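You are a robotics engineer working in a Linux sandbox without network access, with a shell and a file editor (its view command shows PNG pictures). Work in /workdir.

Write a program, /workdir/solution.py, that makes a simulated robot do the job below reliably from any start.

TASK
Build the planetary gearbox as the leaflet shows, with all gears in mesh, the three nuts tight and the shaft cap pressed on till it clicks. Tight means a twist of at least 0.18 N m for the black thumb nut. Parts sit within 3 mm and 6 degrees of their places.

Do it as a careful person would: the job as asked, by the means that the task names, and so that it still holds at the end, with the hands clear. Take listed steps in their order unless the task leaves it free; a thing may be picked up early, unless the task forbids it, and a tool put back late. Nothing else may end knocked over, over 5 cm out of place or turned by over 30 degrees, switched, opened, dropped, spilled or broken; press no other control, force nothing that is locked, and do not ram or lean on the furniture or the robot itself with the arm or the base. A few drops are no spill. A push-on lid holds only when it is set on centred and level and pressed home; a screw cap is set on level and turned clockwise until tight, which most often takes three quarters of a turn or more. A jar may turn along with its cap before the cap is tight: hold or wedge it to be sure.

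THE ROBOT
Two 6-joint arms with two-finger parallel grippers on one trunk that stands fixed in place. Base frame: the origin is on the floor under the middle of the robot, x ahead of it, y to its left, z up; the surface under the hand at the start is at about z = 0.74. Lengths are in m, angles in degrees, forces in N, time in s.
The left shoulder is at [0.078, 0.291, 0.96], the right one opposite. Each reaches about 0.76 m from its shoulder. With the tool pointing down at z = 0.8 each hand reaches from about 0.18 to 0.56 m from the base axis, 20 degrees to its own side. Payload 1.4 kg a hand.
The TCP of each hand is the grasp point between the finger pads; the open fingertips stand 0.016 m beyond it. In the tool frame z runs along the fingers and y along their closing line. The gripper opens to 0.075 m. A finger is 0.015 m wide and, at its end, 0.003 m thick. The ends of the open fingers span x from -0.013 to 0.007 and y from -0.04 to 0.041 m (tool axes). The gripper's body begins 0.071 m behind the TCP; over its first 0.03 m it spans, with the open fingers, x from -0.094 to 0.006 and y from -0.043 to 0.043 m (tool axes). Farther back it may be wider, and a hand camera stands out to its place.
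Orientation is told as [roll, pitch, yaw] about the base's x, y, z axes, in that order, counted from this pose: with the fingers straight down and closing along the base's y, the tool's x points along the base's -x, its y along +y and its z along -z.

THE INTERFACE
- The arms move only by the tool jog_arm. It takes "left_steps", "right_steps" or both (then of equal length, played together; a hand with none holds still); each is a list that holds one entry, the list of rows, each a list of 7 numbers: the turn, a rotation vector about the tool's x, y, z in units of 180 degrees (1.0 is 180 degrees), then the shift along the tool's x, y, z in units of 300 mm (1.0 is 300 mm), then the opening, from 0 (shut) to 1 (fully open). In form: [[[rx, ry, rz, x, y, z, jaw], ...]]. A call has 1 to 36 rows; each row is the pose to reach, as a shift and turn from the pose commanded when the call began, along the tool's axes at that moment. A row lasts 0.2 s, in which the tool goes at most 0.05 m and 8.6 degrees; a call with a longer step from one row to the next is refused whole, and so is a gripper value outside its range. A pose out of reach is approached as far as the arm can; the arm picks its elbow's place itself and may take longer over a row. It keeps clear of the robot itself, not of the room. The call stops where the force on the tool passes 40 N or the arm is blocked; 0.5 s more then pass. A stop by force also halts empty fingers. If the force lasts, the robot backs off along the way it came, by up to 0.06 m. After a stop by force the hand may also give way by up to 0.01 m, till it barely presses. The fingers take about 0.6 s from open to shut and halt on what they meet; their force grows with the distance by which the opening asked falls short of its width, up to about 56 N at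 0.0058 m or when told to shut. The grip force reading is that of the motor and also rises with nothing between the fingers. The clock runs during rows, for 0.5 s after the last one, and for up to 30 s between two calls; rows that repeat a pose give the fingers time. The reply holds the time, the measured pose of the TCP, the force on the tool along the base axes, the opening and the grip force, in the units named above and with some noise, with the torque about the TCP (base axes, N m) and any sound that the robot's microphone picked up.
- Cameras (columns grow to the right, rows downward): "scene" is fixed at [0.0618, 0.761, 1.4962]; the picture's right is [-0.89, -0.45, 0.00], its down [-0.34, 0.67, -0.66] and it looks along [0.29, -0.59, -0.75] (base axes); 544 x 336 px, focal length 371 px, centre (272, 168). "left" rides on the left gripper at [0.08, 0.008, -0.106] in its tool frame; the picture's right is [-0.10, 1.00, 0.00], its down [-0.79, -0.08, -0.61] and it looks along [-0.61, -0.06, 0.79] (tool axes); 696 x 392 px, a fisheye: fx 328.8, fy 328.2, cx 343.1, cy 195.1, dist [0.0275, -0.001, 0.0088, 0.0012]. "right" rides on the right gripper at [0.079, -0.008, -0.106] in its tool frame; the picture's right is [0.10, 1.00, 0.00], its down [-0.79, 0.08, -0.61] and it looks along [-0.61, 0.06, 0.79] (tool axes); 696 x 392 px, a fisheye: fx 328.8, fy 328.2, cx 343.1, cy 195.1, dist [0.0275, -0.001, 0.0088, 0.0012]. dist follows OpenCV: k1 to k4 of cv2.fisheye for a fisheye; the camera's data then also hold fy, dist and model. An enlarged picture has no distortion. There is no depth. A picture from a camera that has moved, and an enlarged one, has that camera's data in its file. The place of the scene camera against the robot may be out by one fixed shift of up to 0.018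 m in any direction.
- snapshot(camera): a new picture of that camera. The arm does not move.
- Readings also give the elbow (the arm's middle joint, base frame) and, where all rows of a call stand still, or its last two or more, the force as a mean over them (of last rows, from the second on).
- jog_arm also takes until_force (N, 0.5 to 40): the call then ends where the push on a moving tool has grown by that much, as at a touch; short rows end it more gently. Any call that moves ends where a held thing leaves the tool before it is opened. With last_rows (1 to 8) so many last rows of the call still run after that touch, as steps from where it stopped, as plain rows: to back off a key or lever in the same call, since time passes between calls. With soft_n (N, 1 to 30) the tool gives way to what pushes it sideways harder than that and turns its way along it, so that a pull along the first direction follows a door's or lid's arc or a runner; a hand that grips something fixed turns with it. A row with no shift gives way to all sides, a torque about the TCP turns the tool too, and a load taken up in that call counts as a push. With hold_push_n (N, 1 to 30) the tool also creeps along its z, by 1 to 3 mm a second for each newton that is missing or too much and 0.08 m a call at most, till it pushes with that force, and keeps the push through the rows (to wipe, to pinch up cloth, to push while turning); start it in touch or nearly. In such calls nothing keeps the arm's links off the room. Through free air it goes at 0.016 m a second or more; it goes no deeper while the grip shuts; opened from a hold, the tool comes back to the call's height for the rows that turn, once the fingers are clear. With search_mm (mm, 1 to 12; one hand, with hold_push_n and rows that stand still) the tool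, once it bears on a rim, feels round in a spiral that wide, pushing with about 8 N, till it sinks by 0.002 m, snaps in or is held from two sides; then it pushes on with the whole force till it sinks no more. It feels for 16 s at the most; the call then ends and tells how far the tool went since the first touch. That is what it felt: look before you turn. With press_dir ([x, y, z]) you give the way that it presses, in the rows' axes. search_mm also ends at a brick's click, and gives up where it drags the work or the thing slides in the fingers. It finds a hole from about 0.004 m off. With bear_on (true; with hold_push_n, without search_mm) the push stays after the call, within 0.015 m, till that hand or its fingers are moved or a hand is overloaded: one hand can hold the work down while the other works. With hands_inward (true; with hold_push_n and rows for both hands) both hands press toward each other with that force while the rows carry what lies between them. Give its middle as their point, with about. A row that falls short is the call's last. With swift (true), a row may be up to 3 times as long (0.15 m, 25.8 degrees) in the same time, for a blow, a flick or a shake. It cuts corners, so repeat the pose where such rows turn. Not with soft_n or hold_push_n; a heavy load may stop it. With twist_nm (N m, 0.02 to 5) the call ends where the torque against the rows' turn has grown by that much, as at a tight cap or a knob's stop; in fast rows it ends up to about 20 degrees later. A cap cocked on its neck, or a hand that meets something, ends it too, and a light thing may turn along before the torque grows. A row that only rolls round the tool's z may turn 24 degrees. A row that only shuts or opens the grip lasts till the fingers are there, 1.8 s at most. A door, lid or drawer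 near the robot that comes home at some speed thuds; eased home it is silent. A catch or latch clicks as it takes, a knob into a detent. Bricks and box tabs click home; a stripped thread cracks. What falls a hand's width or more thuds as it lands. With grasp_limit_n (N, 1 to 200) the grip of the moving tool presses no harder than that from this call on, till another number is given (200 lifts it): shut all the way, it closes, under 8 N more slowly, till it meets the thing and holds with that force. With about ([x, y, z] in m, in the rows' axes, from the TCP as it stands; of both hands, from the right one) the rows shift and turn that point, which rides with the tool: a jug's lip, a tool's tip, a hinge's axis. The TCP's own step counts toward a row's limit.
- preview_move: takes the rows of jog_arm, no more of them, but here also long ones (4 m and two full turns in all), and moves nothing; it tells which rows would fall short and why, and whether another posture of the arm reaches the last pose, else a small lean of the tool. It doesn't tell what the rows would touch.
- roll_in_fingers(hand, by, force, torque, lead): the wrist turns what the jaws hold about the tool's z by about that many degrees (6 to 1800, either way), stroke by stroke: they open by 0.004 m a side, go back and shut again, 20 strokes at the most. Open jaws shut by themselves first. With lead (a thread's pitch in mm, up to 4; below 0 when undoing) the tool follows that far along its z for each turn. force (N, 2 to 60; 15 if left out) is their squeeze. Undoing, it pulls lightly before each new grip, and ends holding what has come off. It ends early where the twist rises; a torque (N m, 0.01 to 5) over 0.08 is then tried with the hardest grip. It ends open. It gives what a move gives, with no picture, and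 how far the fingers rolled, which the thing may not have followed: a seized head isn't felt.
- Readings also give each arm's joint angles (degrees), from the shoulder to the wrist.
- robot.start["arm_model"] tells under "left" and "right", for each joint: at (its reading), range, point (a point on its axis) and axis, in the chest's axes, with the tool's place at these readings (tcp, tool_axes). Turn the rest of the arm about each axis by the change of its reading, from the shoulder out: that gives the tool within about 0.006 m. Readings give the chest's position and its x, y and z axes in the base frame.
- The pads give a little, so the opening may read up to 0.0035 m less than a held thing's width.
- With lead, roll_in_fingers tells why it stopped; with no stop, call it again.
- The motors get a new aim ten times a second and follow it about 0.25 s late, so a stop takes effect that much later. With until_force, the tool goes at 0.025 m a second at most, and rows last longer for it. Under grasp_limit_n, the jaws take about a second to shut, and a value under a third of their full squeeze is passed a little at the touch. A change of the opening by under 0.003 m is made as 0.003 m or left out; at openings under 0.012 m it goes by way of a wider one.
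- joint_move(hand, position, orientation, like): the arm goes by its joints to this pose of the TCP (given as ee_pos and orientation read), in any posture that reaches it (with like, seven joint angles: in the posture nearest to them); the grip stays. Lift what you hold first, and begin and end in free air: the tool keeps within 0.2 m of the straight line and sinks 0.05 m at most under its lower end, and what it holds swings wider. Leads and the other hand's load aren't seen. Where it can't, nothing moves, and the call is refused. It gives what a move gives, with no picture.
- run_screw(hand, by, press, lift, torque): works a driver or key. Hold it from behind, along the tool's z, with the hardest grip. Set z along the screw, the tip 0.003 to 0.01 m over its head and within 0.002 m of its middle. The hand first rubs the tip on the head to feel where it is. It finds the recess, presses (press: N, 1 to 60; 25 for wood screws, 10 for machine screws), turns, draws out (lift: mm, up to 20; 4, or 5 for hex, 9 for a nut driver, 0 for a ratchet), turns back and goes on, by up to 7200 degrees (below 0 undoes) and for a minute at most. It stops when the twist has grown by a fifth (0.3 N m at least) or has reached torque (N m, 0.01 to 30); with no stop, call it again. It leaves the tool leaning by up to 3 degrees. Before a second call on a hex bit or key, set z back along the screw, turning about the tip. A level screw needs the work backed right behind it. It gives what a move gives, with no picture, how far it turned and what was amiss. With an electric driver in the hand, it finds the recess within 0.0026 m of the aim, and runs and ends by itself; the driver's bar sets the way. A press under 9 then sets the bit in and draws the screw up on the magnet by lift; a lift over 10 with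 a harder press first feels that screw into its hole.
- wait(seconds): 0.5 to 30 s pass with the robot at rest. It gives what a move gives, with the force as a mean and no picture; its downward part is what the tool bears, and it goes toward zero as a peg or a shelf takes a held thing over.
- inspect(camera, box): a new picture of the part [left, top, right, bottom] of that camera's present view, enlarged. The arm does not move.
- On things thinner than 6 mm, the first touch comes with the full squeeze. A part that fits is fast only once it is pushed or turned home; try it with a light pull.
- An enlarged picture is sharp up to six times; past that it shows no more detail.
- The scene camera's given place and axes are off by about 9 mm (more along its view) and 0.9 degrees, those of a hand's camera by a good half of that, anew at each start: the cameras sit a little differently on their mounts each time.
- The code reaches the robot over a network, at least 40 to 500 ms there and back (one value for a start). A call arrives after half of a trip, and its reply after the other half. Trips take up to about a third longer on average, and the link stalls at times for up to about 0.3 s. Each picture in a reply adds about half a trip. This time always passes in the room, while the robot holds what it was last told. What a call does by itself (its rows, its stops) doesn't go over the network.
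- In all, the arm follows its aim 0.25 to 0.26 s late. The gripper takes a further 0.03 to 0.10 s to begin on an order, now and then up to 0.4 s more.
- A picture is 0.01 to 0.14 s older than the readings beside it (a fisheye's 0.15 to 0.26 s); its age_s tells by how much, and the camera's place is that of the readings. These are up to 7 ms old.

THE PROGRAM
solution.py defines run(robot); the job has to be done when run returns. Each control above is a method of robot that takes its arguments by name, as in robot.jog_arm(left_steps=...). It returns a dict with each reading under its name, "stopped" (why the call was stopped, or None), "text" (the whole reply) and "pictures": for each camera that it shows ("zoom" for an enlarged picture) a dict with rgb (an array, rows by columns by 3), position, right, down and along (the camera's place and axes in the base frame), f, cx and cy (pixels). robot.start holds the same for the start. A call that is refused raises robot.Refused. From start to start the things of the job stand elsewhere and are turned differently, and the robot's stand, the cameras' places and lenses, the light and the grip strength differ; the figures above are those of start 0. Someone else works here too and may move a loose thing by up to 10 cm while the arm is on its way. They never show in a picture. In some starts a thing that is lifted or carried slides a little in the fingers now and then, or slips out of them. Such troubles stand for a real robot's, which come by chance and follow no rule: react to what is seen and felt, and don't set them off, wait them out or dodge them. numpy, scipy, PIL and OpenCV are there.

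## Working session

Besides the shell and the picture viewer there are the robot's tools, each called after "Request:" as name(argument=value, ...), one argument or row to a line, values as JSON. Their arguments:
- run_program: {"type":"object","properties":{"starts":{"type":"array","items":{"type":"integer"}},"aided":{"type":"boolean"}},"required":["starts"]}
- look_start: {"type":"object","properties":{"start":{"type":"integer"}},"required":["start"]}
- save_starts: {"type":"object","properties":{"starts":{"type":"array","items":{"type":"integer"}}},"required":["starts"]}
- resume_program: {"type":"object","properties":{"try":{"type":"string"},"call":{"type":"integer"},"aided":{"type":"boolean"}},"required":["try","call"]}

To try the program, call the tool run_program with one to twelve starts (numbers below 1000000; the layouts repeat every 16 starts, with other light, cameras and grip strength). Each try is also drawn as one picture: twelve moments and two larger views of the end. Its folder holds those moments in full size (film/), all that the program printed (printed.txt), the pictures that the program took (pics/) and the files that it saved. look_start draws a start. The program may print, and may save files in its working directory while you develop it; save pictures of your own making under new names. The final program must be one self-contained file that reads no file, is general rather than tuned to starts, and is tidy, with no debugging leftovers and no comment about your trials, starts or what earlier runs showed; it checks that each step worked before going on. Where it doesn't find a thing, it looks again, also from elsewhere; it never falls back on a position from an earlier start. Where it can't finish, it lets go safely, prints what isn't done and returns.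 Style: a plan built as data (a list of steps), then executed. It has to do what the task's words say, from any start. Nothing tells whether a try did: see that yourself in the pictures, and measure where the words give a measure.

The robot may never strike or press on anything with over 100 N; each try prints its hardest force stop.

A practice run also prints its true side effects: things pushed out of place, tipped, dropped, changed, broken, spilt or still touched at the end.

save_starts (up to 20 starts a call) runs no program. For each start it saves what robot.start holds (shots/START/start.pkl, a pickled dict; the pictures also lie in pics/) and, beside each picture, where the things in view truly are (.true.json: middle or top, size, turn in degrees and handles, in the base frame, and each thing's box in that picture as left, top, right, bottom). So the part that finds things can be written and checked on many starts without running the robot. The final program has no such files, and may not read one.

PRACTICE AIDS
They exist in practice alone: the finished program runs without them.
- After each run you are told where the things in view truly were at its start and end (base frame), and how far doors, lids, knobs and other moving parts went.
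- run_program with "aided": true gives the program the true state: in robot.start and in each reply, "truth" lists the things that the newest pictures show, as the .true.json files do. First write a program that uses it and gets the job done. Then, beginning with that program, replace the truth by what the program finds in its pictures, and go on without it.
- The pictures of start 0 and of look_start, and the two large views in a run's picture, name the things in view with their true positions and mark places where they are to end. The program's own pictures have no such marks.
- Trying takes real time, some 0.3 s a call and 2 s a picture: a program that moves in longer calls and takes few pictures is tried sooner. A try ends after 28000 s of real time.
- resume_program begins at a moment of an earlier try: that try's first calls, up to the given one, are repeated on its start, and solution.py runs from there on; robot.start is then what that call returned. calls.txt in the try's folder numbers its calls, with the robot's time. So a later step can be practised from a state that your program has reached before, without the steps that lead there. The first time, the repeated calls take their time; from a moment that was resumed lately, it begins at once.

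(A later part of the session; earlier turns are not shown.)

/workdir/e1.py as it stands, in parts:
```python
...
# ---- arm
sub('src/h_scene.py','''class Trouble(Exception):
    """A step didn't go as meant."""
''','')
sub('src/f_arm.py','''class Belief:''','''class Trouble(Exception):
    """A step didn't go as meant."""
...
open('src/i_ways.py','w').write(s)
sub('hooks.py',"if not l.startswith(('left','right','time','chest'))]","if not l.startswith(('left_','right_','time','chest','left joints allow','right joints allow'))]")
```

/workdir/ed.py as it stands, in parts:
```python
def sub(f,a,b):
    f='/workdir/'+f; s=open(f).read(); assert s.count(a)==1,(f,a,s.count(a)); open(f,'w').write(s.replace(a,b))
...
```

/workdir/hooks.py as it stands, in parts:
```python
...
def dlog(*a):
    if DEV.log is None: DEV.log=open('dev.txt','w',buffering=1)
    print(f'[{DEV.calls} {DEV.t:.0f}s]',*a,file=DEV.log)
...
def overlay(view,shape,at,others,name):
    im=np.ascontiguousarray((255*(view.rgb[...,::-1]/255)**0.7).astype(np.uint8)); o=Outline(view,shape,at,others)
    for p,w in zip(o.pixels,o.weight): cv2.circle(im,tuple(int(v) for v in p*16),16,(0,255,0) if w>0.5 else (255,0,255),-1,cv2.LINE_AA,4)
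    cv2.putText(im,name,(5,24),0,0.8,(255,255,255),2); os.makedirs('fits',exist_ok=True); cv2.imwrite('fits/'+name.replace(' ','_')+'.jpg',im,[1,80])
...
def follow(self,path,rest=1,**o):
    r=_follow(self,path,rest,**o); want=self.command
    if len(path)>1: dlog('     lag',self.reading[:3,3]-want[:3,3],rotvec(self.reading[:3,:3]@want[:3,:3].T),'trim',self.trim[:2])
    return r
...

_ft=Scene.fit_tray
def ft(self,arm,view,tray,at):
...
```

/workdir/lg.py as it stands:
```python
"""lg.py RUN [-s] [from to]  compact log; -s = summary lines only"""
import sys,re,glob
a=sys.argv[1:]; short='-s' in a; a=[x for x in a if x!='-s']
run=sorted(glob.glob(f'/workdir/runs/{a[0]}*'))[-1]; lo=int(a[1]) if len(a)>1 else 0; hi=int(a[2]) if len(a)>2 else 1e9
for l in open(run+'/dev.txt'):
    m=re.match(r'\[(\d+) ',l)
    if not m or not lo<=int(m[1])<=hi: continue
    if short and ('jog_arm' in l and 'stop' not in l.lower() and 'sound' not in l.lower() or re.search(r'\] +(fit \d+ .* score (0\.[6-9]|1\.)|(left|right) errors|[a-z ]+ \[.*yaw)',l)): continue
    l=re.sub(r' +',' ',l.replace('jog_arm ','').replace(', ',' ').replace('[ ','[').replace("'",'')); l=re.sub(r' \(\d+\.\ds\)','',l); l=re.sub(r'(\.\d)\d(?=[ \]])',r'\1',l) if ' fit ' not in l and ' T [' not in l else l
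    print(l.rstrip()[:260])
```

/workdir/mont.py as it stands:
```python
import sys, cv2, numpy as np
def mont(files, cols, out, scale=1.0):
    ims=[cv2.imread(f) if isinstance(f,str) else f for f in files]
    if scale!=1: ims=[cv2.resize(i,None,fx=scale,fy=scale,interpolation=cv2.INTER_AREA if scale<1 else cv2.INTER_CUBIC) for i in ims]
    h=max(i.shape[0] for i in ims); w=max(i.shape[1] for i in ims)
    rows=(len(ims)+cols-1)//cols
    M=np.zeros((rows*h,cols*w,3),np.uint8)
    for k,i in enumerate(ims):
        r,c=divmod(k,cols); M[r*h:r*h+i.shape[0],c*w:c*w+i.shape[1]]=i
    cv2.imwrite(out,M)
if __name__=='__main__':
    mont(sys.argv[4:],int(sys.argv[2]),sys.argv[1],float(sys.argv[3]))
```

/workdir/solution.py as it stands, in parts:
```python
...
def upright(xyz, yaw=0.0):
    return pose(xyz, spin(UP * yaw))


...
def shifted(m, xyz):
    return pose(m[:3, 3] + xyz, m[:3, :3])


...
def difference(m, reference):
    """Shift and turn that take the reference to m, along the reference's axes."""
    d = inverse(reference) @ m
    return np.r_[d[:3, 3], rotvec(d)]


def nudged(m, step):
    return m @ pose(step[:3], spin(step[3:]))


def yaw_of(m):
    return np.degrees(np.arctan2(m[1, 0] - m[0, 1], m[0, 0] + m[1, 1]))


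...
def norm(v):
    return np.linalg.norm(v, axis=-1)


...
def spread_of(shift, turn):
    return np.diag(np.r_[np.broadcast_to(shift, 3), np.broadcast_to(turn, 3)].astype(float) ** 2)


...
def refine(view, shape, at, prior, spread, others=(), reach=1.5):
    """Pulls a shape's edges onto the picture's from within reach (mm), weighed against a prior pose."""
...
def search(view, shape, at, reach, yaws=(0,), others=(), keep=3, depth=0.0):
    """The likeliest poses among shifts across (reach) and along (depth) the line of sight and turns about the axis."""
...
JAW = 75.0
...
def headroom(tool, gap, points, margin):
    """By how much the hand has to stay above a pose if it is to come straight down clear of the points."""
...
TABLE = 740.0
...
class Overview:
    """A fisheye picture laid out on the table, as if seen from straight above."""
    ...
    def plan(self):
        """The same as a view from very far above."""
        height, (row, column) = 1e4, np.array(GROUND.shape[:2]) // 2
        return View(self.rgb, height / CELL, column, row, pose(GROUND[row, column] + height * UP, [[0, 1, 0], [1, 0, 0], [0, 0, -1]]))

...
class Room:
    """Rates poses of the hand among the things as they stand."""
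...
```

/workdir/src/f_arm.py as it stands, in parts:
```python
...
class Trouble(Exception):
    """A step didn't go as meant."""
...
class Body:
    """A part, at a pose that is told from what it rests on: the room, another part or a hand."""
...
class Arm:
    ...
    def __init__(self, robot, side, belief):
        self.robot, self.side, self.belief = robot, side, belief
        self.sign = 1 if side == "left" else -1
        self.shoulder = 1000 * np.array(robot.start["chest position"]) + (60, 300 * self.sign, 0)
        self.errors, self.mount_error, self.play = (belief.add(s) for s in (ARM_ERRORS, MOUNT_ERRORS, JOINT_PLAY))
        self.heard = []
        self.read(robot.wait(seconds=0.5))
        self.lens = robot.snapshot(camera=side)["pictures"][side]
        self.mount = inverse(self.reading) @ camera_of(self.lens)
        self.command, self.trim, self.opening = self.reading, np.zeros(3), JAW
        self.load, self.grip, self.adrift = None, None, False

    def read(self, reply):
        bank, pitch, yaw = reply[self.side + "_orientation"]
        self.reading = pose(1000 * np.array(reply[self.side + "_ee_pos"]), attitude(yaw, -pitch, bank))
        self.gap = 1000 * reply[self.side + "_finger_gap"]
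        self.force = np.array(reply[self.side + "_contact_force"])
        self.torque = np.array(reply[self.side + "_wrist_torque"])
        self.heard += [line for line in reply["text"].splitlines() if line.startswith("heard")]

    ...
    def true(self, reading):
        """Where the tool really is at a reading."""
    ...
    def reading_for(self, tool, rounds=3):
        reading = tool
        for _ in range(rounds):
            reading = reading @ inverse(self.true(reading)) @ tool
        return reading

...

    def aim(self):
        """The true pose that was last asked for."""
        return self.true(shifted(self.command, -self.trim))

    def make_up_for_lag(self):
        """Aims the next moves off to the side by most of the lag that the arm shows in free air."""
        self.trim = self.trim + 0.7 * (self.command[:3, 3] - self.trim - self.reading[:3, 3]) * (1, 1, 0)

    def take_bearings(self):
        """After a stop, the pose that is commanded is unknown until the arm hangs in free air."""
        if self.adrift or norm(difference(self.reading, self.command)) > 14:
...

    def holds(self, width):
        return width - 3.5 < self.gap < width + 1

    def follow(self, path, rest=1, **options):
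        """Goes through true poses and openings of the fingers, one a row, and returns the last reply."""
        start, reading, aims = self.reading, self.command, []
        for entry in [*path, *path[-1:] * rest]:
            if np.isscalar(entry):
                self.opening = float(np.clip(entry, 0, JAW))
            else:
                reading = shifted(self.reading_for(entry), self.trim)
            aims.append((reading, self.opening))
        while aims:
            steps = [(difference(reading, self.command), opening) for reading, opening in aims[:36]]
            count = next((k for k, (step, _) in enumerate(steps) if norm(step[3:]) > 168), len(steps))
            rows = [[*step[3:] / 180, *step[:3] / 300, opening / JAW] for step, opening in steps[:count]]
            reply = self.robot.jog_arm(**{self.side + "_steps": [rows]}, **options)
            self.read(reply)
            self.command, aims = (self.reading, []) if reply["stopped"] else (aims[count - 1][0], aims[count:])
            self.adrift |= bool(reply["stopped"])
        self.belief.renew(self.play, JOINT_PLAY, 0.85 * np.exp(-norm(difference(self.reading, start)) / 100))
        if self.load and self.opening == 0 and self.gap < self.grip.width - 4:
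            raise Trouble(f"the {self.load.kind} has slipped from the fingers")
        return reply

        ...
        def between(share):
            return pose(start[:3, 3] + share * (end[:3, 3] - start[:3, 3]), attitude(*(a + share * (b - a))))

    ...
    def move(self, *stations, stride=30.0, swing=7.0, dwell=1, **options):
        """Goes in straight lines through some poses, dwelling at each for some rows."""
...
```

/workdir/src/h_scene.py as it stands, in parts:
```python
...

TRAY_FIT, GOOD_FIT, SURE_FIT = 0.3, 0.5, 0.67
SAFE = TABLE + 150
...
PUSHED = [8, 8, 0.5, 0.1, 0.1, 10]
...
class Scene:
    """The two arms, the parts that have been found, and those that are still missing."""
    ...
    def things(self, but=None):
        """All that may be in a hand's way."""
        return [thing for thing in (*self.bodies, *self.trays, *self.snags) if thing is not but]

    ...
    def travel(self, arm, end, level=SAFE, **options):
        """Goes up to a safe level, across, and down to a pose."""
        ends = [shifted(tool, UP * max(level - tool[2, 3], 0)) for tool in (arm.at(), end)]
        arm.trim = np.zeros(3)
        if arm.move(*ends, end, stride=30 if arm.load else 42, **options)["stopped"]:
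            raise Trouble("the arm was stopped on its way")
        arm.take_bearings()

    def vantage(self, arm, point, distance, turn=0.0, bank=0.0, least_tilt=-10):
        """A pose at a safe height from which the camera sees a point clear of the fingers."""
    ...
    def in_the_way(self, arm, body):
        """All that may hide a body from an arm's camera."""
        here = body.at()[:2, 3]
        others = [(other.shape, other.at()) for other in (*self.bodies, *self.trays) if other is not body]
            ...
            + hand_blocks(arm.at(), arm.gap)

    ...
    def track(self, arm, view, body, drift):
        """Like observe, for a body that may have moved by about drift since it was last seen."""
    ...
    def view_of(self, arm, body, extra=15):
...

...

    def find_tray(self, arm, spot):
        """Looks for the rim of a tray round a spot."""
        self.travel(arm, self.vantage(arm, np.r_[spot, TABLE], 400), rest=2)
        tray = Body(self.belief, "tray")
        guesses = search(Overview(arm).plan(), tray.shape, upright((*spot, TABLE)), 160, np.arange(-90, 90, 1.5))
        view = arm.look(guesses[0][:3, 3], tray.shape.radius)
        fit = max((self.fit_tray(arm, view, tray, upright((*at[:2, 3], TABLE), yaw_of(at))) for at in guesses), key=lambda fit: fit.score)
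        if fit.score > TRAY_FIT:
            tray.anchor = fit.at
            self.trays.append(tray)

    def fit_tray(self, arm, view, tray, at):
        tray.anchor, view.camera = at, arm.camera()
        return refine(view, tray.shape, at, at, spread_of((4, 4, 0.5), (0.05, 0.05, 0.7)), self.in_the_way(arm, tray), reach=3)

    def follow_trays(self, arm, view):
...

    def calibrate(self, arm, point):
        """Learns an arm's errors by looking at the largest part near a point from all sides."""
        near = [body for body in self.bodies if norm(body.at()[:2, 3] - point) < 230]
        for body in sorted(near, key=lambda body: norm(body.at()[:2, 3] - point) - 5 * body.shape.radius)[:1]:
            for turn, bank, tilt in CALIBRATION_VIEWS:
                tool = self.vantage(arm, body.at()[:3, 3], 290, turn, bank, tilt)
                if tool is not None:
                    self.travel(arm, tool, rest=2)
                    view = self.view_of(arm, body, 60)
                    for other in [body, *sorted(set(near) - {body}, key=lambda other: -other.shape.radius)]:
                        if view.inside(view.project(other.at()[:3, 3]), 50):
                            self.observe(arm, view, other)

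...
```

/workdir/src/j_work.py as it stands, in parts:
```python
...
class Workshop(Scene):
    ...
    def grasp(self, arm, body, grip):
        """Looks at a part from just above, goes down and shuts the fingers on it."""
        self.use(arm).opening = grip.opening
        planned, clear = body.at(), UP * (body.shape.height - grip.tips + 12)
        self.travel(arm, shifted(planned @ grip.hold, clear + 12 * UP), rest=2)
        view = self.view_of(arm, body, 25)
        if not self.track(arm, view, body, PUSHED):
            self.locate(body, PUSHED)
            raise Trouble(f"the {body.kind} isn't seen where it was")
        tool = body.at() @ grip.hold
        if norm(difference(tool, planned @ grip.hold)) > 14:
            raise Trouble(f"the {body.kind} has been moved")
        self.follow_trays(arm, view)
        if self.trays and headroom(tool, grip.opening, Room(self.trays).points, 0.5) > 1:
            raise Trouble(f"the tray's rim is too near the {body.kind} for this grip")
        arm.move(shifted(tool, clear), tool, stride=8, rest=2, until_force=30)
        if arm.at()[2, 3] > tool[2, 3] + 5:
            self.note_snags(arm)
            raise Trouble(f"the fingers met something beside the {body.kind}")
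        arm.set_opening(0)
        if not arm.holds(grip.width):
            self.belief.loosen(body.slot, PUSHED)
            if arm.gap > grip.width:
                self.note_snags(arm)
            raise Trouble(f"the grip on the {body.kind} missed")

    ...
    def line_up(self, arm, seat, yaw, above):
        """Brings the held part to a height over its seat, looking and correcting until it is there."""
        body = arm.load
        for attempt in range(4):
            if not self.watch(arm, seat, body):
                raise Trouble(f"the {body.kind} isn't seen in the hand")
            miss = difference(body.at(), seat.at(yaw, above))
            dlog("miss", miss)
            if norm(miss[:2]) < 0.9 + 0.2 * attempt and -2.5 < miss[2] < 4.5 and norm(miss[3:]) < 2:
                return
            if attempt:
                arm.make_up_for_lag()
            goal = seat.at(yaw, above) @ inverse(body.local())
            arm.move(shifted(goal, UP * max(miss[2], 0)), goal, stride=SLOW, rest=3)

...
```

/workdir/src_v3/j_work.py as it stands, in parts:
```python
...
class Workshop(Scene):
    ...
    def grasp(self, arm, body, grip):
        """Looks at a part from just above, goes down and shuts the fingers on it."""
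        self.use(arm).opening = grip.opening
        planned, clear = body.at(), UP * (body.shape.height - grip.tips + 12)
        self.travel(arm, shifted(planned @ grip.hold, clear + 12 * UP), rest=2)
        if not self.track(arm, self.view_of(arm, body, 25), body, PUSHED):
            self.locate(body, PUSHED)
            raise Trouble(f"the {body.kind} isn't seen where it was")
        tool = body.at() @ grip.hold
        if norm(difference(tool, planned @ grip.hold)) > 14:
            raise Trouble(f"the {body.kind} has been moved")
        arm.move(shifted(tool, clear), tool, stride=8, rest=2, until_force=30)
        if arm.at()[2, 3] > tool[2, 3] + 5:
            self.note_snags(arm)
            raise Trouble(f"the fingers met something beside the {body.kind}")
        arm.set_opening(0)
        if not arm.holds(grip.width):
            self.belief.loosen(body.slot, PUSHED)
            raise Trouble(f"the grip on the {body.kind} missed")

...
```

```bash
cd /workdir && python lg.py 032 | grep -vE ' crept| lag ' | grep -E 'tray|cap|WAY|TROUBLE|STEP|until' | cut -c1-200; python mont.py v/m.png 3 0.8 runs/032_start16/fits/*tray* | head
```

```text
[341 591s] fit 376 l tray score 0.73 n 1499 d [-1.02 -2.07 -0.96 0.02 0.08 -0.6 ] at [436.52 421.95 739.04] yaw -0.6
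[341 591s] fit 377 l tray score 0.57 n 1485 d [-2.61 3.34 -1.44 0.01 0.04 0.92] at [436.52 415.42 738.56] yaw -0.6
[341 591s] fit 378 l tray score 0.49 n 1462 d [-2.01 4.75 1.89 0.01 0. 1.35] at [434.28 418.36 741.89] yaw -1.6
[345 599s] fit 379 r tray score 0.66 n 1561 d [-1.06 0.69 -1.03 0.02 0.07 0.11] at [446.99 -124.23 738.97] yaw 0.1
[345 599s] fit 380 r tray score 0.44 n 1566 d [-0.91 2.74 -1.45 -0.01 0.03 0.08] at [447.13 -131.2 738.55] yaw 0.1
[345 599s] fit 381 r tray score 0.33 n 1561 d [-2.01 3.35 -1.14 0. 0.02 0.52] at [449.13 -130.53 738.86] yaw -1.0
[345 599s] STEP 23 the crank
[345 599s] WAY (right 20 29) cost 1.0 None
[347 606s] fit 383 r tray score 0.31 n 254 d [4.18 9.46 0.23 0.04 -0.01 -4.49] at [451.15 -114.76 739.2 ] yaw -4.4
[348 609s] right 9 {until_force: 30} [530.9 -84.3 775.7] [-1.7 -17.7 19.3] F [0.0 -0.1 0.6] T [0.01 0.04 0.03] gap 28.8 0.0
[357 628s] right 9 {until_force: 28} [367.1 108.1 868. ] [-0.9 -18.5 51.3] F [0.9 0.3 0.1] T [-0.05 0.0 -0.01] gap 13.0 55.8
[359 631s] right 3 {until_force: 28} [366.1 108.8 865.9] [-1.0 -18.6 51.8] F [2.6 1.3 1.1] T [-0.03 0.03 0.0] gap 13.0 56.1
[362 633s] STEP 24 the cap on the shaft
[362 633s] WAY (left 36 28) cost 6.5 (DETOUR left 36 array([337. -12. 744.]) np.float64(6.462962248712213))
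[365 650s] fit 402 l cap score 0.74 n 213 d [3.7 -1.1 -2.76 0. -0.03 0.3 ] at [587.85 48.12 738.03] yaw -10.2
[365 650s] fit 403 l tray score 0.36 n 170 d [3.96 -4.9 0.2 -0. 0. 3.2 ] at [454.72 -119.96 739.4 ] yaw -1.2
[366 653s] left 8 {until_force: 30} [585. 43. 770.8] [3.4 -37.9 -73.2] F [-0.2 -0.1 4.2] T [0.03 0.08 0.0] gap 28.3 0.0
[366 653s] TROUBLE Trouble(the fingers met something beside the cap)
[366 653s] STEP 24 the cap on the shaft 1
[369 660s] WAY None cost inf None
[371 670s] fit 406 l cap score 0.68 n 213 d [2.06 -1.12 -0.23 0.05 -0.26 0.3 ] at [589.13 47.68 738.56] yaw -9.9
[371 670s] TROUBLE Trouble(there is no way to bring the cap to its seat)
[371 670s] STEP 24 the cap on the shaft 2
[373 673s] WAY (left 36 28) cost 8.0 (DETOUR left 36 array([337. -12. 744.]) np.float64(8.01691559213608))
[375 686s] fit 409 l cap score 0.72 n 213 d [0.54 0.98 -1. -0.06 -0.02 0.08] at [588.49 49.47 737.77] yaw -9.8
[375 686s] fit 410 l tray score 0.38 n 161 d [3.4 -2.6 0.25 0. -0.01 1.88] at [458.06 -122.63 739.65] yaw 0.7
[376 689s] left 8 {until_force: 30} [585.9 46.6 770.2] [3.9 -37.8 -72.8] F [4.5 -2.1 0.6] T [0.04 0.03 0.02] gap 28.3 0.1
[381 702s] left 8 {until_force: 20} [329.9 -18.8 780.6] [1.7 -39.4 -61.5] F [-0.4 1.0 2.3] T [0.02 0.01 0.04] gap 17.5 55.9
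[383 706s] WAY (left 10 34) cost 0.0 None
[385 711s] fit 411 l cap score 0.75 n 211 d [4.06 -2.33 -1.63 0.27 0.09 0.02] at [341.06 -14.33 742.37] yaw 0.0
[385 711s] fit 412 l tray score 0.21 n 125 d [1.96 0.3 -0.01 0. -0. 1.07] at [460.02 -122.3 739.63] yaw 1.8
[386 714s] left 8 {until_force: 30} [336.2 -27.4 771.3] [1.6 -13.0 -76.3] F [0.3 -0.2 0.7] T [0.01 0.05 0.0] gap 34.6 0.0
[390 721s] fit 414 l cap score 0.84 n 132 d [0.53 -2.13 -1.71 0.21 0.14 -0.04] at [384.43 153.19 862.9 ] yaw 10.0
[392 724s] fit 416 l cap score 0.82 n 132 d [0.22 -1.37 -1.38 -0.03 -0.07 -0.01] at [383.54 153.67 855.96] yaw 10.0
[394 727s] fit 418 l cap score 0.82 n 131 d [0.15 -1.18 -1.18 -0. -0.06 -0. ] at [381.44 150.66 855.56] yaw 9.8
[395 731s] left 9 {until_force: 28} [379.9 141.1 873. ] [2.6 -11.9 -66.6] F [-0.1 0.2 10.6] T [0.07 0.18 -0.05] gap 17.5 56.2
[397 732s] fit 420 l cap score 0.82 n 132 d [0.15 -1.03 -1.03 0.15 -0.03 -0.08] at [380.77 149.78 857.14] yaw 9.9
[399 735s] fit 422 l cap score 0.82 n 131 d [0.12 -0.96 -0.95 0.14 -0.03 -0.05] at [381.67 149.92 857.22] yaw 9.9
[401 738s] fit 424 l cap score 0.81 n 131 d [0.12 -0.97 -0.96 -0.05 -0.06 0.01] at [380.8 151.07 856.31] yaw 9.9
[403 741s] fit 426 l cap score 0.81 n 131 d [0.12 -0.9 -0.88 0.06 -0.01 -0. ] at [381.18 152.52 856.27] yaw 10.0
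[404 744s] left 9 {until_force: 28} [380.1 144.9 868.6] [2.4 -12.2 -66.3] F [-0.9 0.4 0.6] T [0.03 -0.02 0.02] gap 17.5 56.2
[405 744s] fit 428 l cap score 0.81 n 131 d [0.12 -1.05 -1.04 -0.04 0.12 0.01] at [380.23 152.54 841.73] yaw 10.0
[406 746s] left 3 {until_force: 28} [379.8 144.6 867.2] [2.4 -12.1 -66.4] F [-0.4 0.5 1.7] T [0.01 0.03 -0.01] gap 17.5 55.6
[409 749s] fit 430 l cap score 0.66 n 211 d [-0.28 0.55 1.47 0.15 0.04 -0.16] at [380.06 153.68 840.41] yaw 9.6
[409 749s] fit 431 l cap score 0.65 n 213 d [-0.27 0.62 1.57 0.15 -0.04 2.02] at [380.06 153.75 840.5 ] yaw 11.8
[409 749s] sits cap [-0.1 -0.2 0.1 0.0 0.0 -0. ]
[409 749s] STEP 25 pressing the cap home
[412 753s] fit 432 l cap score 0.68 n 211 d [-0.63 -0.47 0.72 -0.02 -0.13 0.13] at [379.74 152.52 839.93] yaw 9.8
[412 753s] fit 433 l tray score 0.43 n 123 d [-1.77 3.04 0.04 0. -0. -0.67] at [456.25 -119.61 739.69] yaw 0.0
[413 757s] left 8 {until_force: 30} [381. 144.3 866. ] [2.8 -11.2 -82.0] F [0.2 0.6 1.5] T [0.03 0.01 -0.02] gap 33.6 0.0
[417 763s] cap [380.0 152.8 839.3] yaw 9.8 [0.1 0.2 0.2 0.2 0.2 2.6]
[417 763s] sizes {base: 0.0 spacer: 0.0 red carrier: 0.0 yellow carrier: 0.0 ring: 0.0 planet: 0.0 sun: 0.0 bridge: 0.0 nut: 0.0 crank: -0.1 cap: 0.0 tray: 0.0 snag: 0.0}
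```

View /workdir/v/m.png

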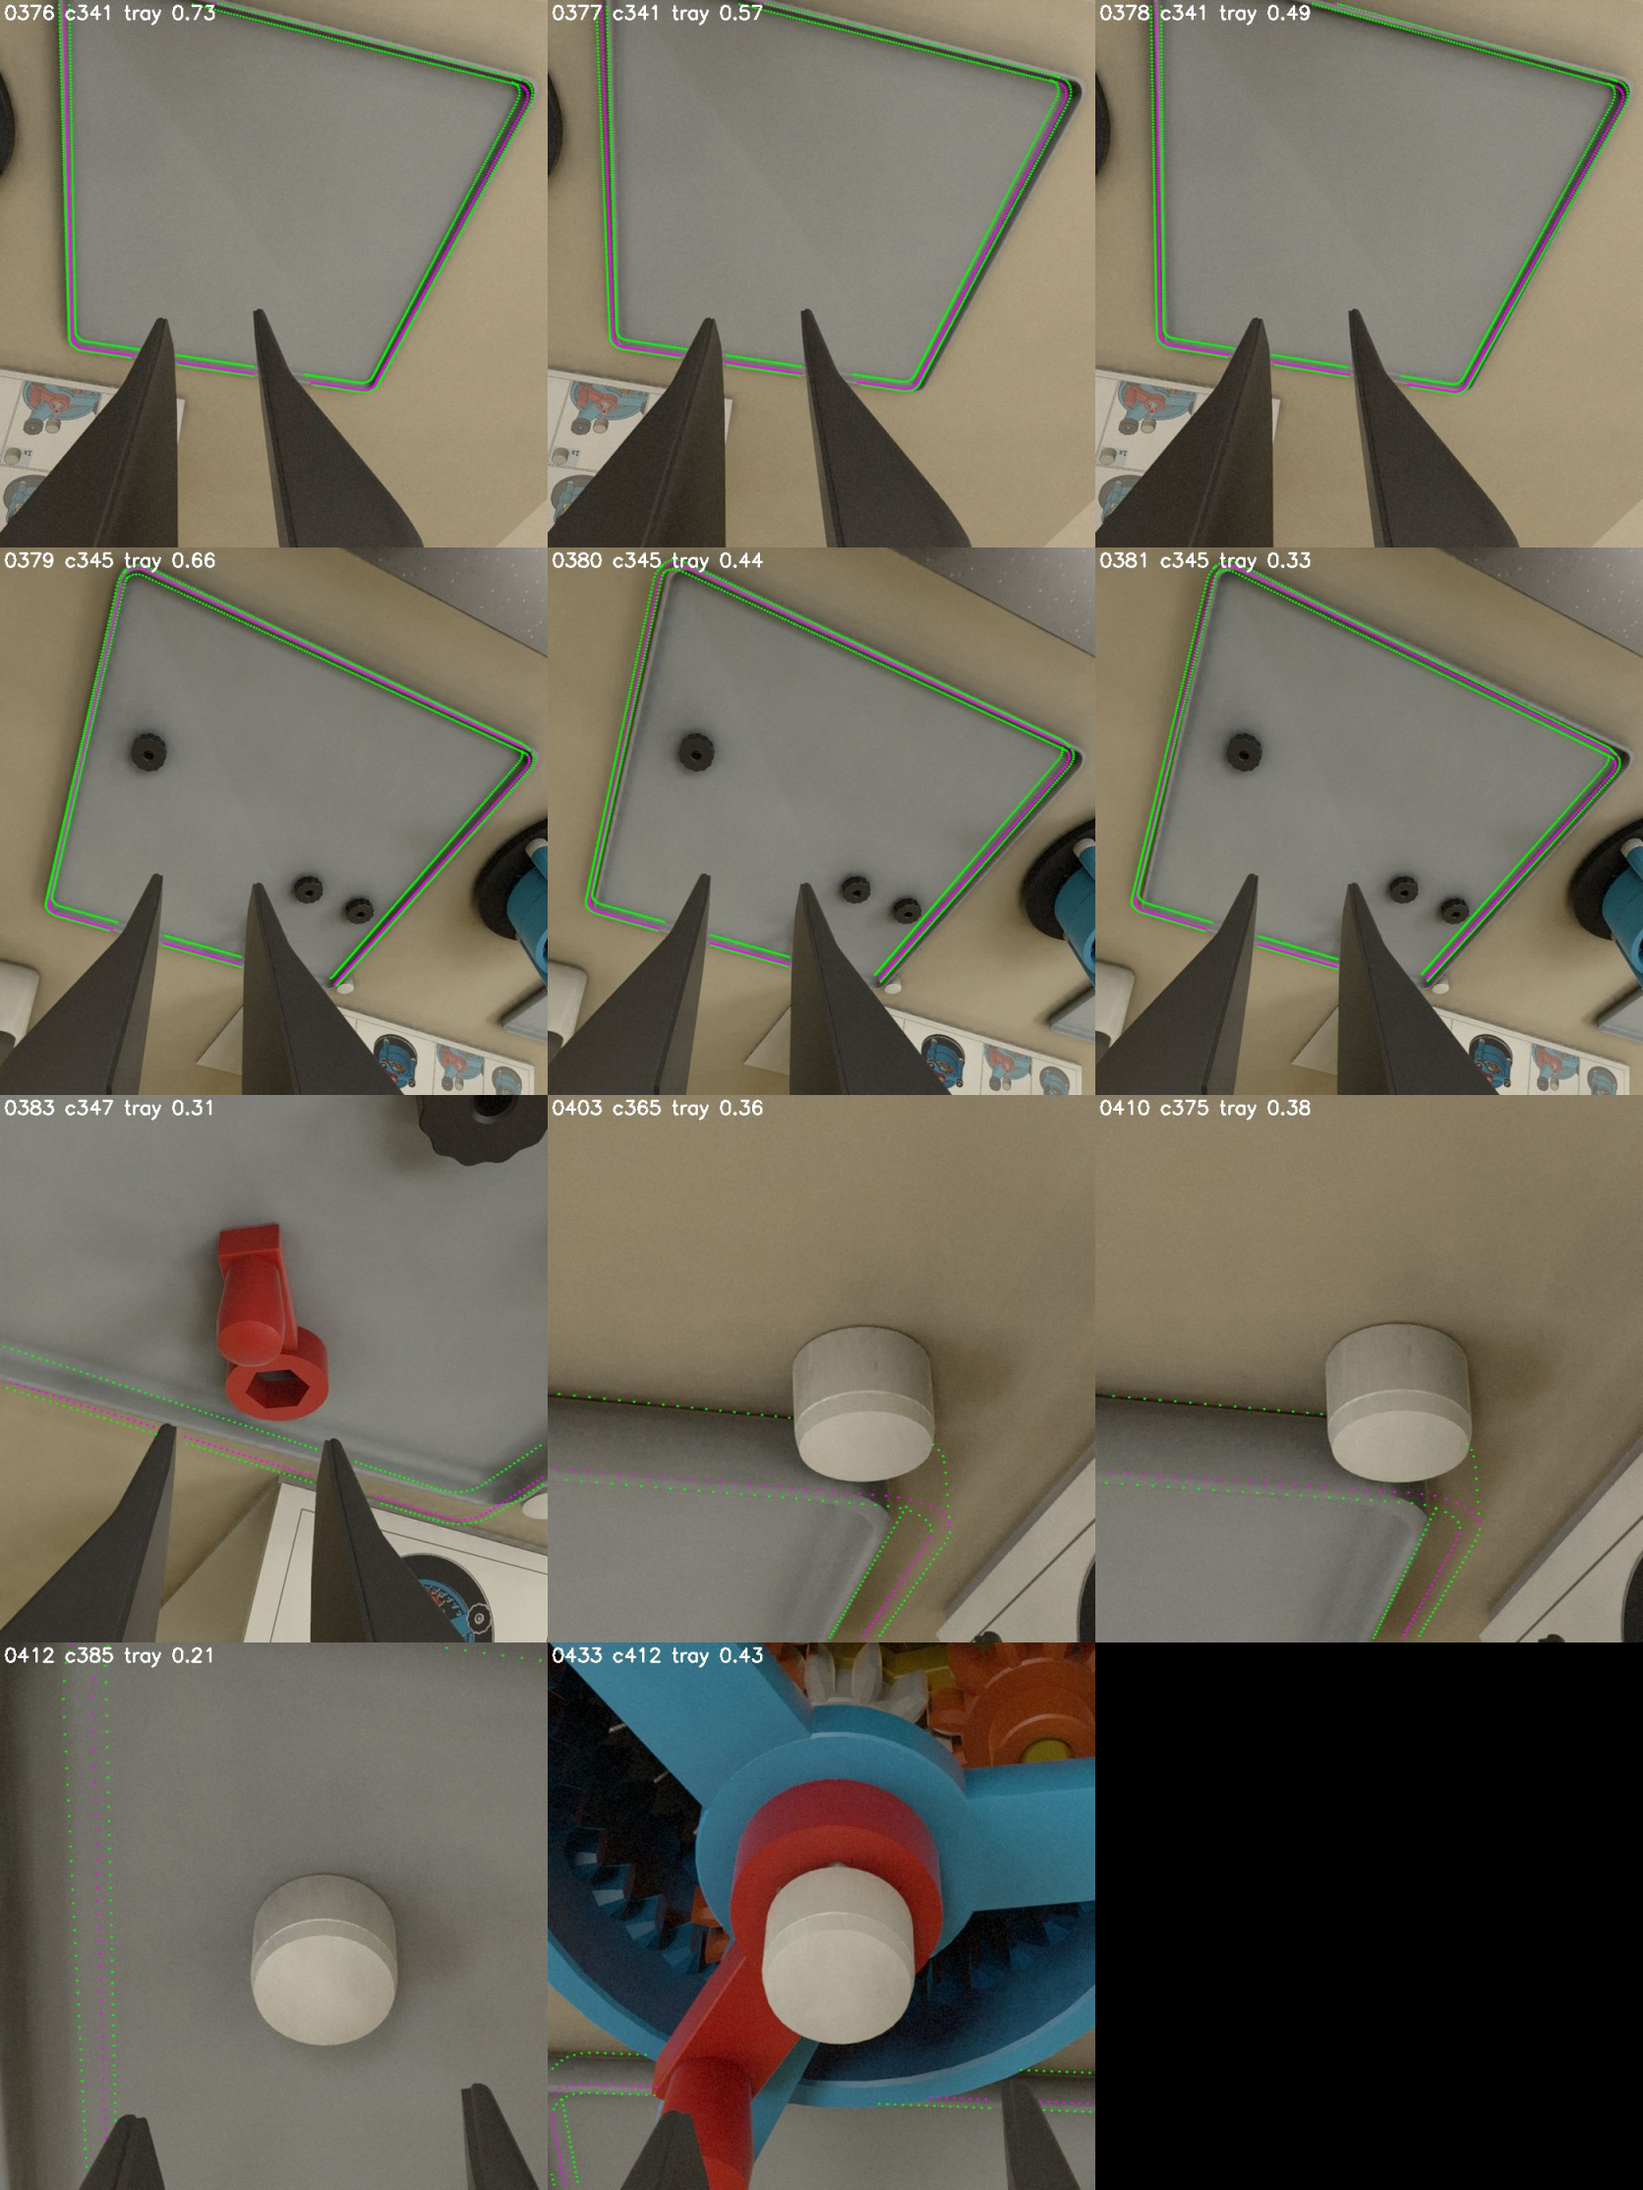

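```bash
cd /workdir && python lg.py 032 362 408 | grep -vE ' crept|fit ' | cut -c1-170; for r in 027_start20 027_start21 027_start22; do python lg.py $r | grep -A1 'until_force: 30' | grep lag | awk '{print $4,$5,$6}' | tr '\n' ';'; echo; done
```

```text
[362 633s] sits crank [-0.0 -0.1 0.0 -0.1 0.0 -0. ]
[362 633s] STEP 24 the cap on the shaft
[362 633s] WAY (left 36 28) cost 6.5 (DETOUR left 36 array([337. -12. 744.]) np.float64(6.462962248712213))
[363 644s] right 18 [268.3 -436.8 970.2] [-2.0 2.9 -28.0] F [-2.5 1.0 -1.6] T [-0.03 -0.01 -0.03] gap 21.8 0.0
[363 644s] lag [1.6 -2.1 4.5] [0. 0.1 0.1] trim [0. 0.]
[364 650s] left 26 [581. 45. 805.2] [3.8 -37.5 -73.4] F [-0.7 0.4 1.1] T [0.01 0.02 0.01] gap 28.3 0.1
[364 650s] lag [1.8 -0.3 4.4] [0.3 -0.2 0.1] trim [0. 0.]
[366 653s] left 8 {until_force: 30} [585. 43. 770.8] [3.4 -37.9 -73.2] F [-0.2 -0.1 4.2] T [0.03 0.08 0.0] gap 28.3 0.0
[366 653s] lag [2.7 -1.2 6.1] [-0.0 -0. -0.2 ] trim [0. 0.]
[366 653s] TROUBLE Trouble(the fingers met something beside the cap)
[366 653s] STEP 24 the cap on the shaft 1
[367 656s] left 13 [587.3 42.5 900.9] [3.7 -38.0 -73.4] F [-9.8 3.8 -1.2] T [0.01 -0.03 0.01] gap 28.3 0.0
[367 656s] lag [2.6 -1.7 4.3] [-0.0 -0.2 -0.0] trim [0. 0.]
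[368 660s] left 17 [396. 128.4 896.5] [0.4 7.3 -26.2] F [4.0 -2.8 1.0] T [0.02 0.01 0.01] gap 28.3 0.1
[368 660s] lag [1.7 0.1 2.5] [0.0 -0.1 -0.1] trim [0. 0.]
[369 660s] WAY None cost inf None
[370 670s] left 9 [516.1 66.6 935.3] [0.3 -18.5 -26.3] F [-5.6 3.7 -1.1] T [0.03 -0.04 0.02] gap 28.3 0.0
[370 670s] lag [3.7 1.4 4.3] [-0.3 -0.4 0.1] trim [0. 0.]
[371 670s] TROUBLE Trouble(there is no way to bring the cap to its seat)
[371 670s] STEP 24 the cap on the shaft 2
[372 673s] left 10 [397.5 128.4 896.9] [0.5 7.3 -26.2] F [3.6 -2.3 1.4] T [0.02 -0.03 0.02] gap 28.3 0.1
[372 673s] lag [2.9 0.1 2.6] [0.2 -0.1 -0.2] trim [0. 0.]
[373 673s] WAY (left 36 28) cost 8.0 (DETOUR left 36 array([337. -12. 744.]) np.float64(8.01691559213608))
[374 686s] left 18 [585.1 47.3 804.9] [4.0 -37.9 -72.9] F [0.3 -0.1 1.4] T [0.01 -0.01 0.01] gap 28.3 0.1
[374 686s] lag [3.3 0.2 6.0] [0.0 -0.4 0.1] trim [0. 0.]
[376 689s] left 8 {until_force: 30} [585.9 46.6 770.2] [3.9 -37.8 -72.8] F [4.5 -2.1 0.6] T [0.04 0.03 0.02] gap 28.3 0.1
[376 689s] lag [3.5 -0.9 4.4] [0.0 -0.3 0.1 ] trim [0. 0.]
[377 690s] left 1 [585.6 46.3 770. ] [3.8 -37.8 -72.8] F [0.4 -0.3 1.3] T [0.04 0.08 -0.03] gap 17.5 56.3
[378 693s] left 13 [587.7 47. 898.9] [4.1 -38.0 -73.0] F [-8.0 1.5 -0.6] T [-0.01 0.01 0.01] gap 17.5 55.8
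[378 693s] lag [2.3 -0.5 5.1] [-0.1 -0.2 -0.0] trim [0. 0.]
[379 698s] left 19 [328.6 -17.3 900. ] [1.8 -39.5 -61.7] F [-1.6 2.4 -0.4] T [0.02 -0.03 0.0] gap 17.5 56.1
[379 698s] lag [1.3 -0.1 2.5] [0.0 -0.1 -0.1] trim [0. 0.]
[380 700s] left 7 [329.7 -20.5 796.2] [1.7 -39.5 -61.7] F [-1.4 2.2 1.8] T [0.03 0.04 -0.04] gap 17.5 55.4
[380 700s] lag [2.8 -1.3 2.8] [0.0 -0.0 -0.1] trim [0. 0.]
[381 702s] left 8 {until_force: 20} [329.9 -18.8 780.6] [1.7 -39.4 -61.5] F [-0.4 1.0 2.3] T [0.02 0.01 0.04] gap 17.5 55.9
[381 702s] lag [3.0 0.5 2.2] [0.1 -0.0 0.0] trim [0. 0.]
[382 703s] left 1 [329.9 -18.9 780.8] [1.7 -39.4 -61.5] F [0.5 -0.3 -0.4] T [0.02 0.02 0.0] gap 27.6 0.0
[383 706s] left 13 [333.3 -16.4 901.1] [1.8 -39.3 -61.4] F [-0.7 0.6 -0.9] T [0.02 -0.02 -0.01] gap 27.6 0.1
[383 706s] lag [3.0 0.4 0.9] [0.1 -0.0 0.1] trim [0. 0.]
[383 706s] WAY (left 10 34) cost 0.0 None
[384 711s] left 13 [333.3 -25.4 804.7] [1.6 -13.2 -76.1] F [-0.6 0.0 1.5] T [-0.03 0.04 0.0] gap 34.6 0.2
[384 711s] lag [3.5 -1.0 1.7] [-0.3 -0.1 0.2] trim [0. 0.]
[386 714s] left 8 {until_force: 30} [336.2 -27.4 771.3] [1.6 -13.0 -76.3] F [0.3 -0.2 0.7] T [0.01 0.05 0.0] gap 34.6 0.0
[386 714s] lag [2.5 -0.8 2.9] [-0.2 -0.1 0.0] trim [0. 0.]
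[387 715s] left 1 [336.6 -27.5 770.9] [1.7 -12.8 -76.3] F [0.3 -0.6 0.8] T [0.02 0.01 -0.01] gap 17.5 56.0
[388 718s] left 13 [339.2 -25.7 890.1] [1.7 -12.7 -76.3] F [0.3 -0.7 -1.7] T [0.02 -0.01 -0.01] gap 17.5 56.2
[388 718s] lag [2.1 -0.3 0.6] [0.0 0.0 -0. ] trim [0. 0.]
[389 721s] left 12 [384. 145.7 889.6] [2.7 -12.0 -66.5] F [-0.5 0.7 1.1] T [0.01 0.06 -0.01] gap 17.5 56.1
[389 721s] lag [3.8 1.9 2.4] [0.0 -0.4 0.0] trim [0. 0.]
[390 721s] miss [3.7 1.1 9.8 0.2 -0.2 0.2]
[391 724s] left 6 [383. 145.6 882.5] [2.7 -12.0 -66.5] F [-0.2 0.2 1.3] T [-0.01 -0.01 0.0] gap 17.5 56.1
[391 724s] lag [3.4 1.6 2.8] [0.2 -0.3 0.2 ] trim [0. 0.]
[392 724s] miss [3.0 1.4 2.7 0.2 -0.2 0.2]
[393 727s] left 6 [380.9 142.6 882. ] [2.6 -12.0 -66.7] F [0.5 0.5 1.1] T [0.02 0.02 -0.04] gap 17.5 55.9
[393 727s] lag [3.3 -0.0 2.1] [0.1 -0.3 0.0] trim [-1.7 -1.4]
[394 727s] miss [0.5 -1.0 2.2 0.2 -0.2 0.1 ]
[395 731s] left 9 {until_force: 28} [379.9 141.1 873. ] [2.6 -11.9 -66.6] F [-0.1 0.2 10.6] T [0.07 0.18 -0.05] gap 17.5 56.2
[395 731s] lag [2.3 -1.1 6.8] [0.3 -0.2 0.1] trim [-1.7 -1.4]
[395 731s] lower 2.5 [0.2 -2.5 5.7 0.2 -0.3 0.1]
[396 732s] left 6 [380.2 142.3 884. ] [2.6 -11.9 -66.5] F [1.0 -0.3 -2.0] T [-0.01 -0.01 -0.02] gap 17.5 55.9
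[396 732s] lag [2.6 -0.0 2.8] [0.3 -0.2 0.2] trim [-1.7 -1.4]
[397 732s] miss [-0.4 -1.9 3.7 0.3 -0.1 0.0]
[398 735s] left 6 [381.5 142.3 884.1] [2.7 -12.0 -66.4] F [-0.9 0.9 1.3] T [0.06 0.03 -0.01] gap 17.5 55.8
[398 735s] lag [3.4 -0.4 3.7] [0.3 -0.3 0.2 ] trim [-1.7 -1.4]
[399 735s] miss [0.4 -2.6 3.7 0.3 -0.3 0.0]
[400 738s] left 6 [380.5 143.7 882.7] [2.4 -12.2 -66.3] F [-0.6 0.2 0.2] T [0.05 0.02 -0.02] gap 17.5 56.3
[400 738s] lag [3.0 -1.3 2.6] [-0. -0.2 0.1] trim [-2.0 -0.2]
[401 738s] miss [-0.3 -1.4 2.8 0.0 -0.1 0.0]
[402 741s] left 6 [381.2 145. 882.7] [2.4 -12.2 -66.3] F [0.6 0.3 0.7] T [0.03 -0.02 0.02] gap 17.5 56.1
[402 741s] lag [3.5 -1.2 2.5] [-0. -0.2 0.0] trim [-2.0 0.7]
[403 741s] miss [0.4 -0.1 2.7 0.1 -0.1 0.1]
[404 744s] left 9 {until_force: 28} [380.1 144.9 868.6] [2.4 -12.2 -66.3] F [-0.9 0.4 0.6] T [0.03 -0.02 0.02] gap 17.5 56.2
[404 744s] lag [2.7 -0.9 2.4 ] [0.0 -0.2 0.1] trim [-2.0 0.7]
[404 744s] lower 2.5 [0.7 -0.3 1.2 -0.0 -0.2 0.1]
[405 744s] entered [-0.3 0.2 1.2 0.0 -0.0 0.1]
[406 746s] left 3 {until_force: 28} [379.8 144.6 867.2] [2.4 -12.1 -66.4] F [-0.4 0.5 1.7] T [0.01 0.03 -0.01] gap 17.5 55.6
[406 746s] lower 0.0 [0.6 -0.2 2.3 0.0 -0.1 0.0]
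[407 747s] left 1 [379.5 144.1 866.9] [2.4 -12.1 -66.5] F [-0.8 0.3 1.1] T [0.0 0.02 0.0] gap 27.6 0.1
[408 749s] left 5 [379.6 145.4 893.1] [2.3 -12.0 -66.3] F [0.7 0.9 -2.3] T [0.02 -0.01 -0.02] gap 27.6 0.0
[408 749s] lag [2.2 0.2 1.0] [0.0 0.1 0.1] trim [-2.0 0.7]
[0.2 0.8 1.;[-0.1 -0.0 0.1];[1.0 1.2 1.0];[0.8 1.4 0.4];[1.6 1.4 -0.;[0.6 0.5 1.4];[0.1 0.9 0.8];[1.2 -0.8 -0.1];[1.5 -0.0 0.7];[-0.3 -0.3 0.0];[0.2 -0.3 0.3];[-0.0 0. -0.1];[0.4 -0.5 -0.5];[-0.3 0.8 -0.2];[1.1 -0.4 0.5];[0.3 -0.1 1.8];
[-0.9 0.0 0.0];[-0.2 0.4 0.7];[0.6 -0.2 1.2];
[-0.0 0.1 0.8];[0.8 1.2 1.0];[0.7 0.5 0.9];[0.4 0.1 1.0];[0.0 -0.4 0.9];[0.2 -0.0 0.6];[0.2 -0.9 0.9];[-0.2 0.5 0.2];[1.6 -0.4 1.3];
```

```bash
cd /workdir && python - <<'EOF'
from ed import *
f='src/f_arm.py'
sub(f,"self.command, self.trim, self.opening = self.reading, np.zeros(3), JAW","self.command, self.opening = self.reading, JAW")
between(f,"    def aim(self):","    def holds(",'''    def aim(self):
        """The true pose that was last asked for."""
        return self.true(self.command)

    def take_bearings(self, share=0.5):
        """In free air: makes up for a share of the arm's lag, or for all of it if a stop has left the command unknown."""
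        lag = difference(self.reading, self.command)
        self.command, self.adrift = nudged(self.command, lag if self.adrift or norm(lag) > 14 else share * lag), False

''')
sub(f,"reading = shifted(self.reading_for(entry), self.trim)","reading = self.reading_for(entry)")
f='src/h_scene.py'
sub(f,"        arm.trim = np.zeros(3)\n","")
between(f,"    def find_tray(","    def calibrate(",'''    def find_tray(self, arm, spot):
        """Looks for the rim of a tray round a spot."""
        self.travel(arm, self.vantage(arm, np.r_[spot, TABLE], 400), rest=2)
        tray = Body(self.belief, "tray")
        guesses = [upright((*at[:2, 3], TABLE), yaw_of(at))
                   for at in search(Overview(arm).plan(), tray.shape, upright((*spot, TABLE)), 160, np.arange(-90, 90, 1.5))]
        tray.anchor = guesses[0]
        view, spread = self.view_of(arm, tray, 0), spread_of((4, 4, 0.5), (0.05, 0.05, 0.7))
        fit = max((refine(view, tray.shape, at, at, spread, self.in_the_way(arm, tray), 3) for at in guesses), key=lambda fit: fit.score)
        dlog("tray", fit.score, fit.at[:3, 3], yaw_of(fit.at), overlay(view, tray.shape, fit.at, (), "0000 tray " + arm.side))
        if fit.score > TRAY_FIT:
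            tray.anchor = fit.at
            self.trays.append(tray)

''')
sub(f,"TRAY_FIT, GOOD_FIT, SURE_FIT = 0.3,","TRAY_FIT, GOOD_FIT, SURE_FIT = 0.4,")
f='src/j_work.py'
sub(f,'''        view = self.view_of(arm, body, 25)
        if not self.track(arm, view, body, PUSHED):
''','''        if not self.track(arm, self.view_of(arm, body, 25), body, PUSHED):
''')
between(f,"        if norm(difference(tool, planned @ grip.hold)) > 14:","        arm.move(shifted(tool, clear), tool",'''        if norm(difference(tool, planned @ grip.hold)) > 14 or headroom(tool, grip.opening, Room(self.things()).points, 0.0) > 2.5:
            raise Trouble(f"the {body.kind} doesn't lie as it did")
''')
sub(f,"arm.make_up_for_lag()","arm.take_bearings(0.7)")
s=open('hooks.py').read(); s=s[:s.index('_ft=Scene.fit_tray')].replace(",'trim',self.trim[:2]",""); open('hooks.py','w').write(s)
EOF
python build.py hooks.py m_dev.py; grep -n trim solution.py
```

```text
(no output)
```

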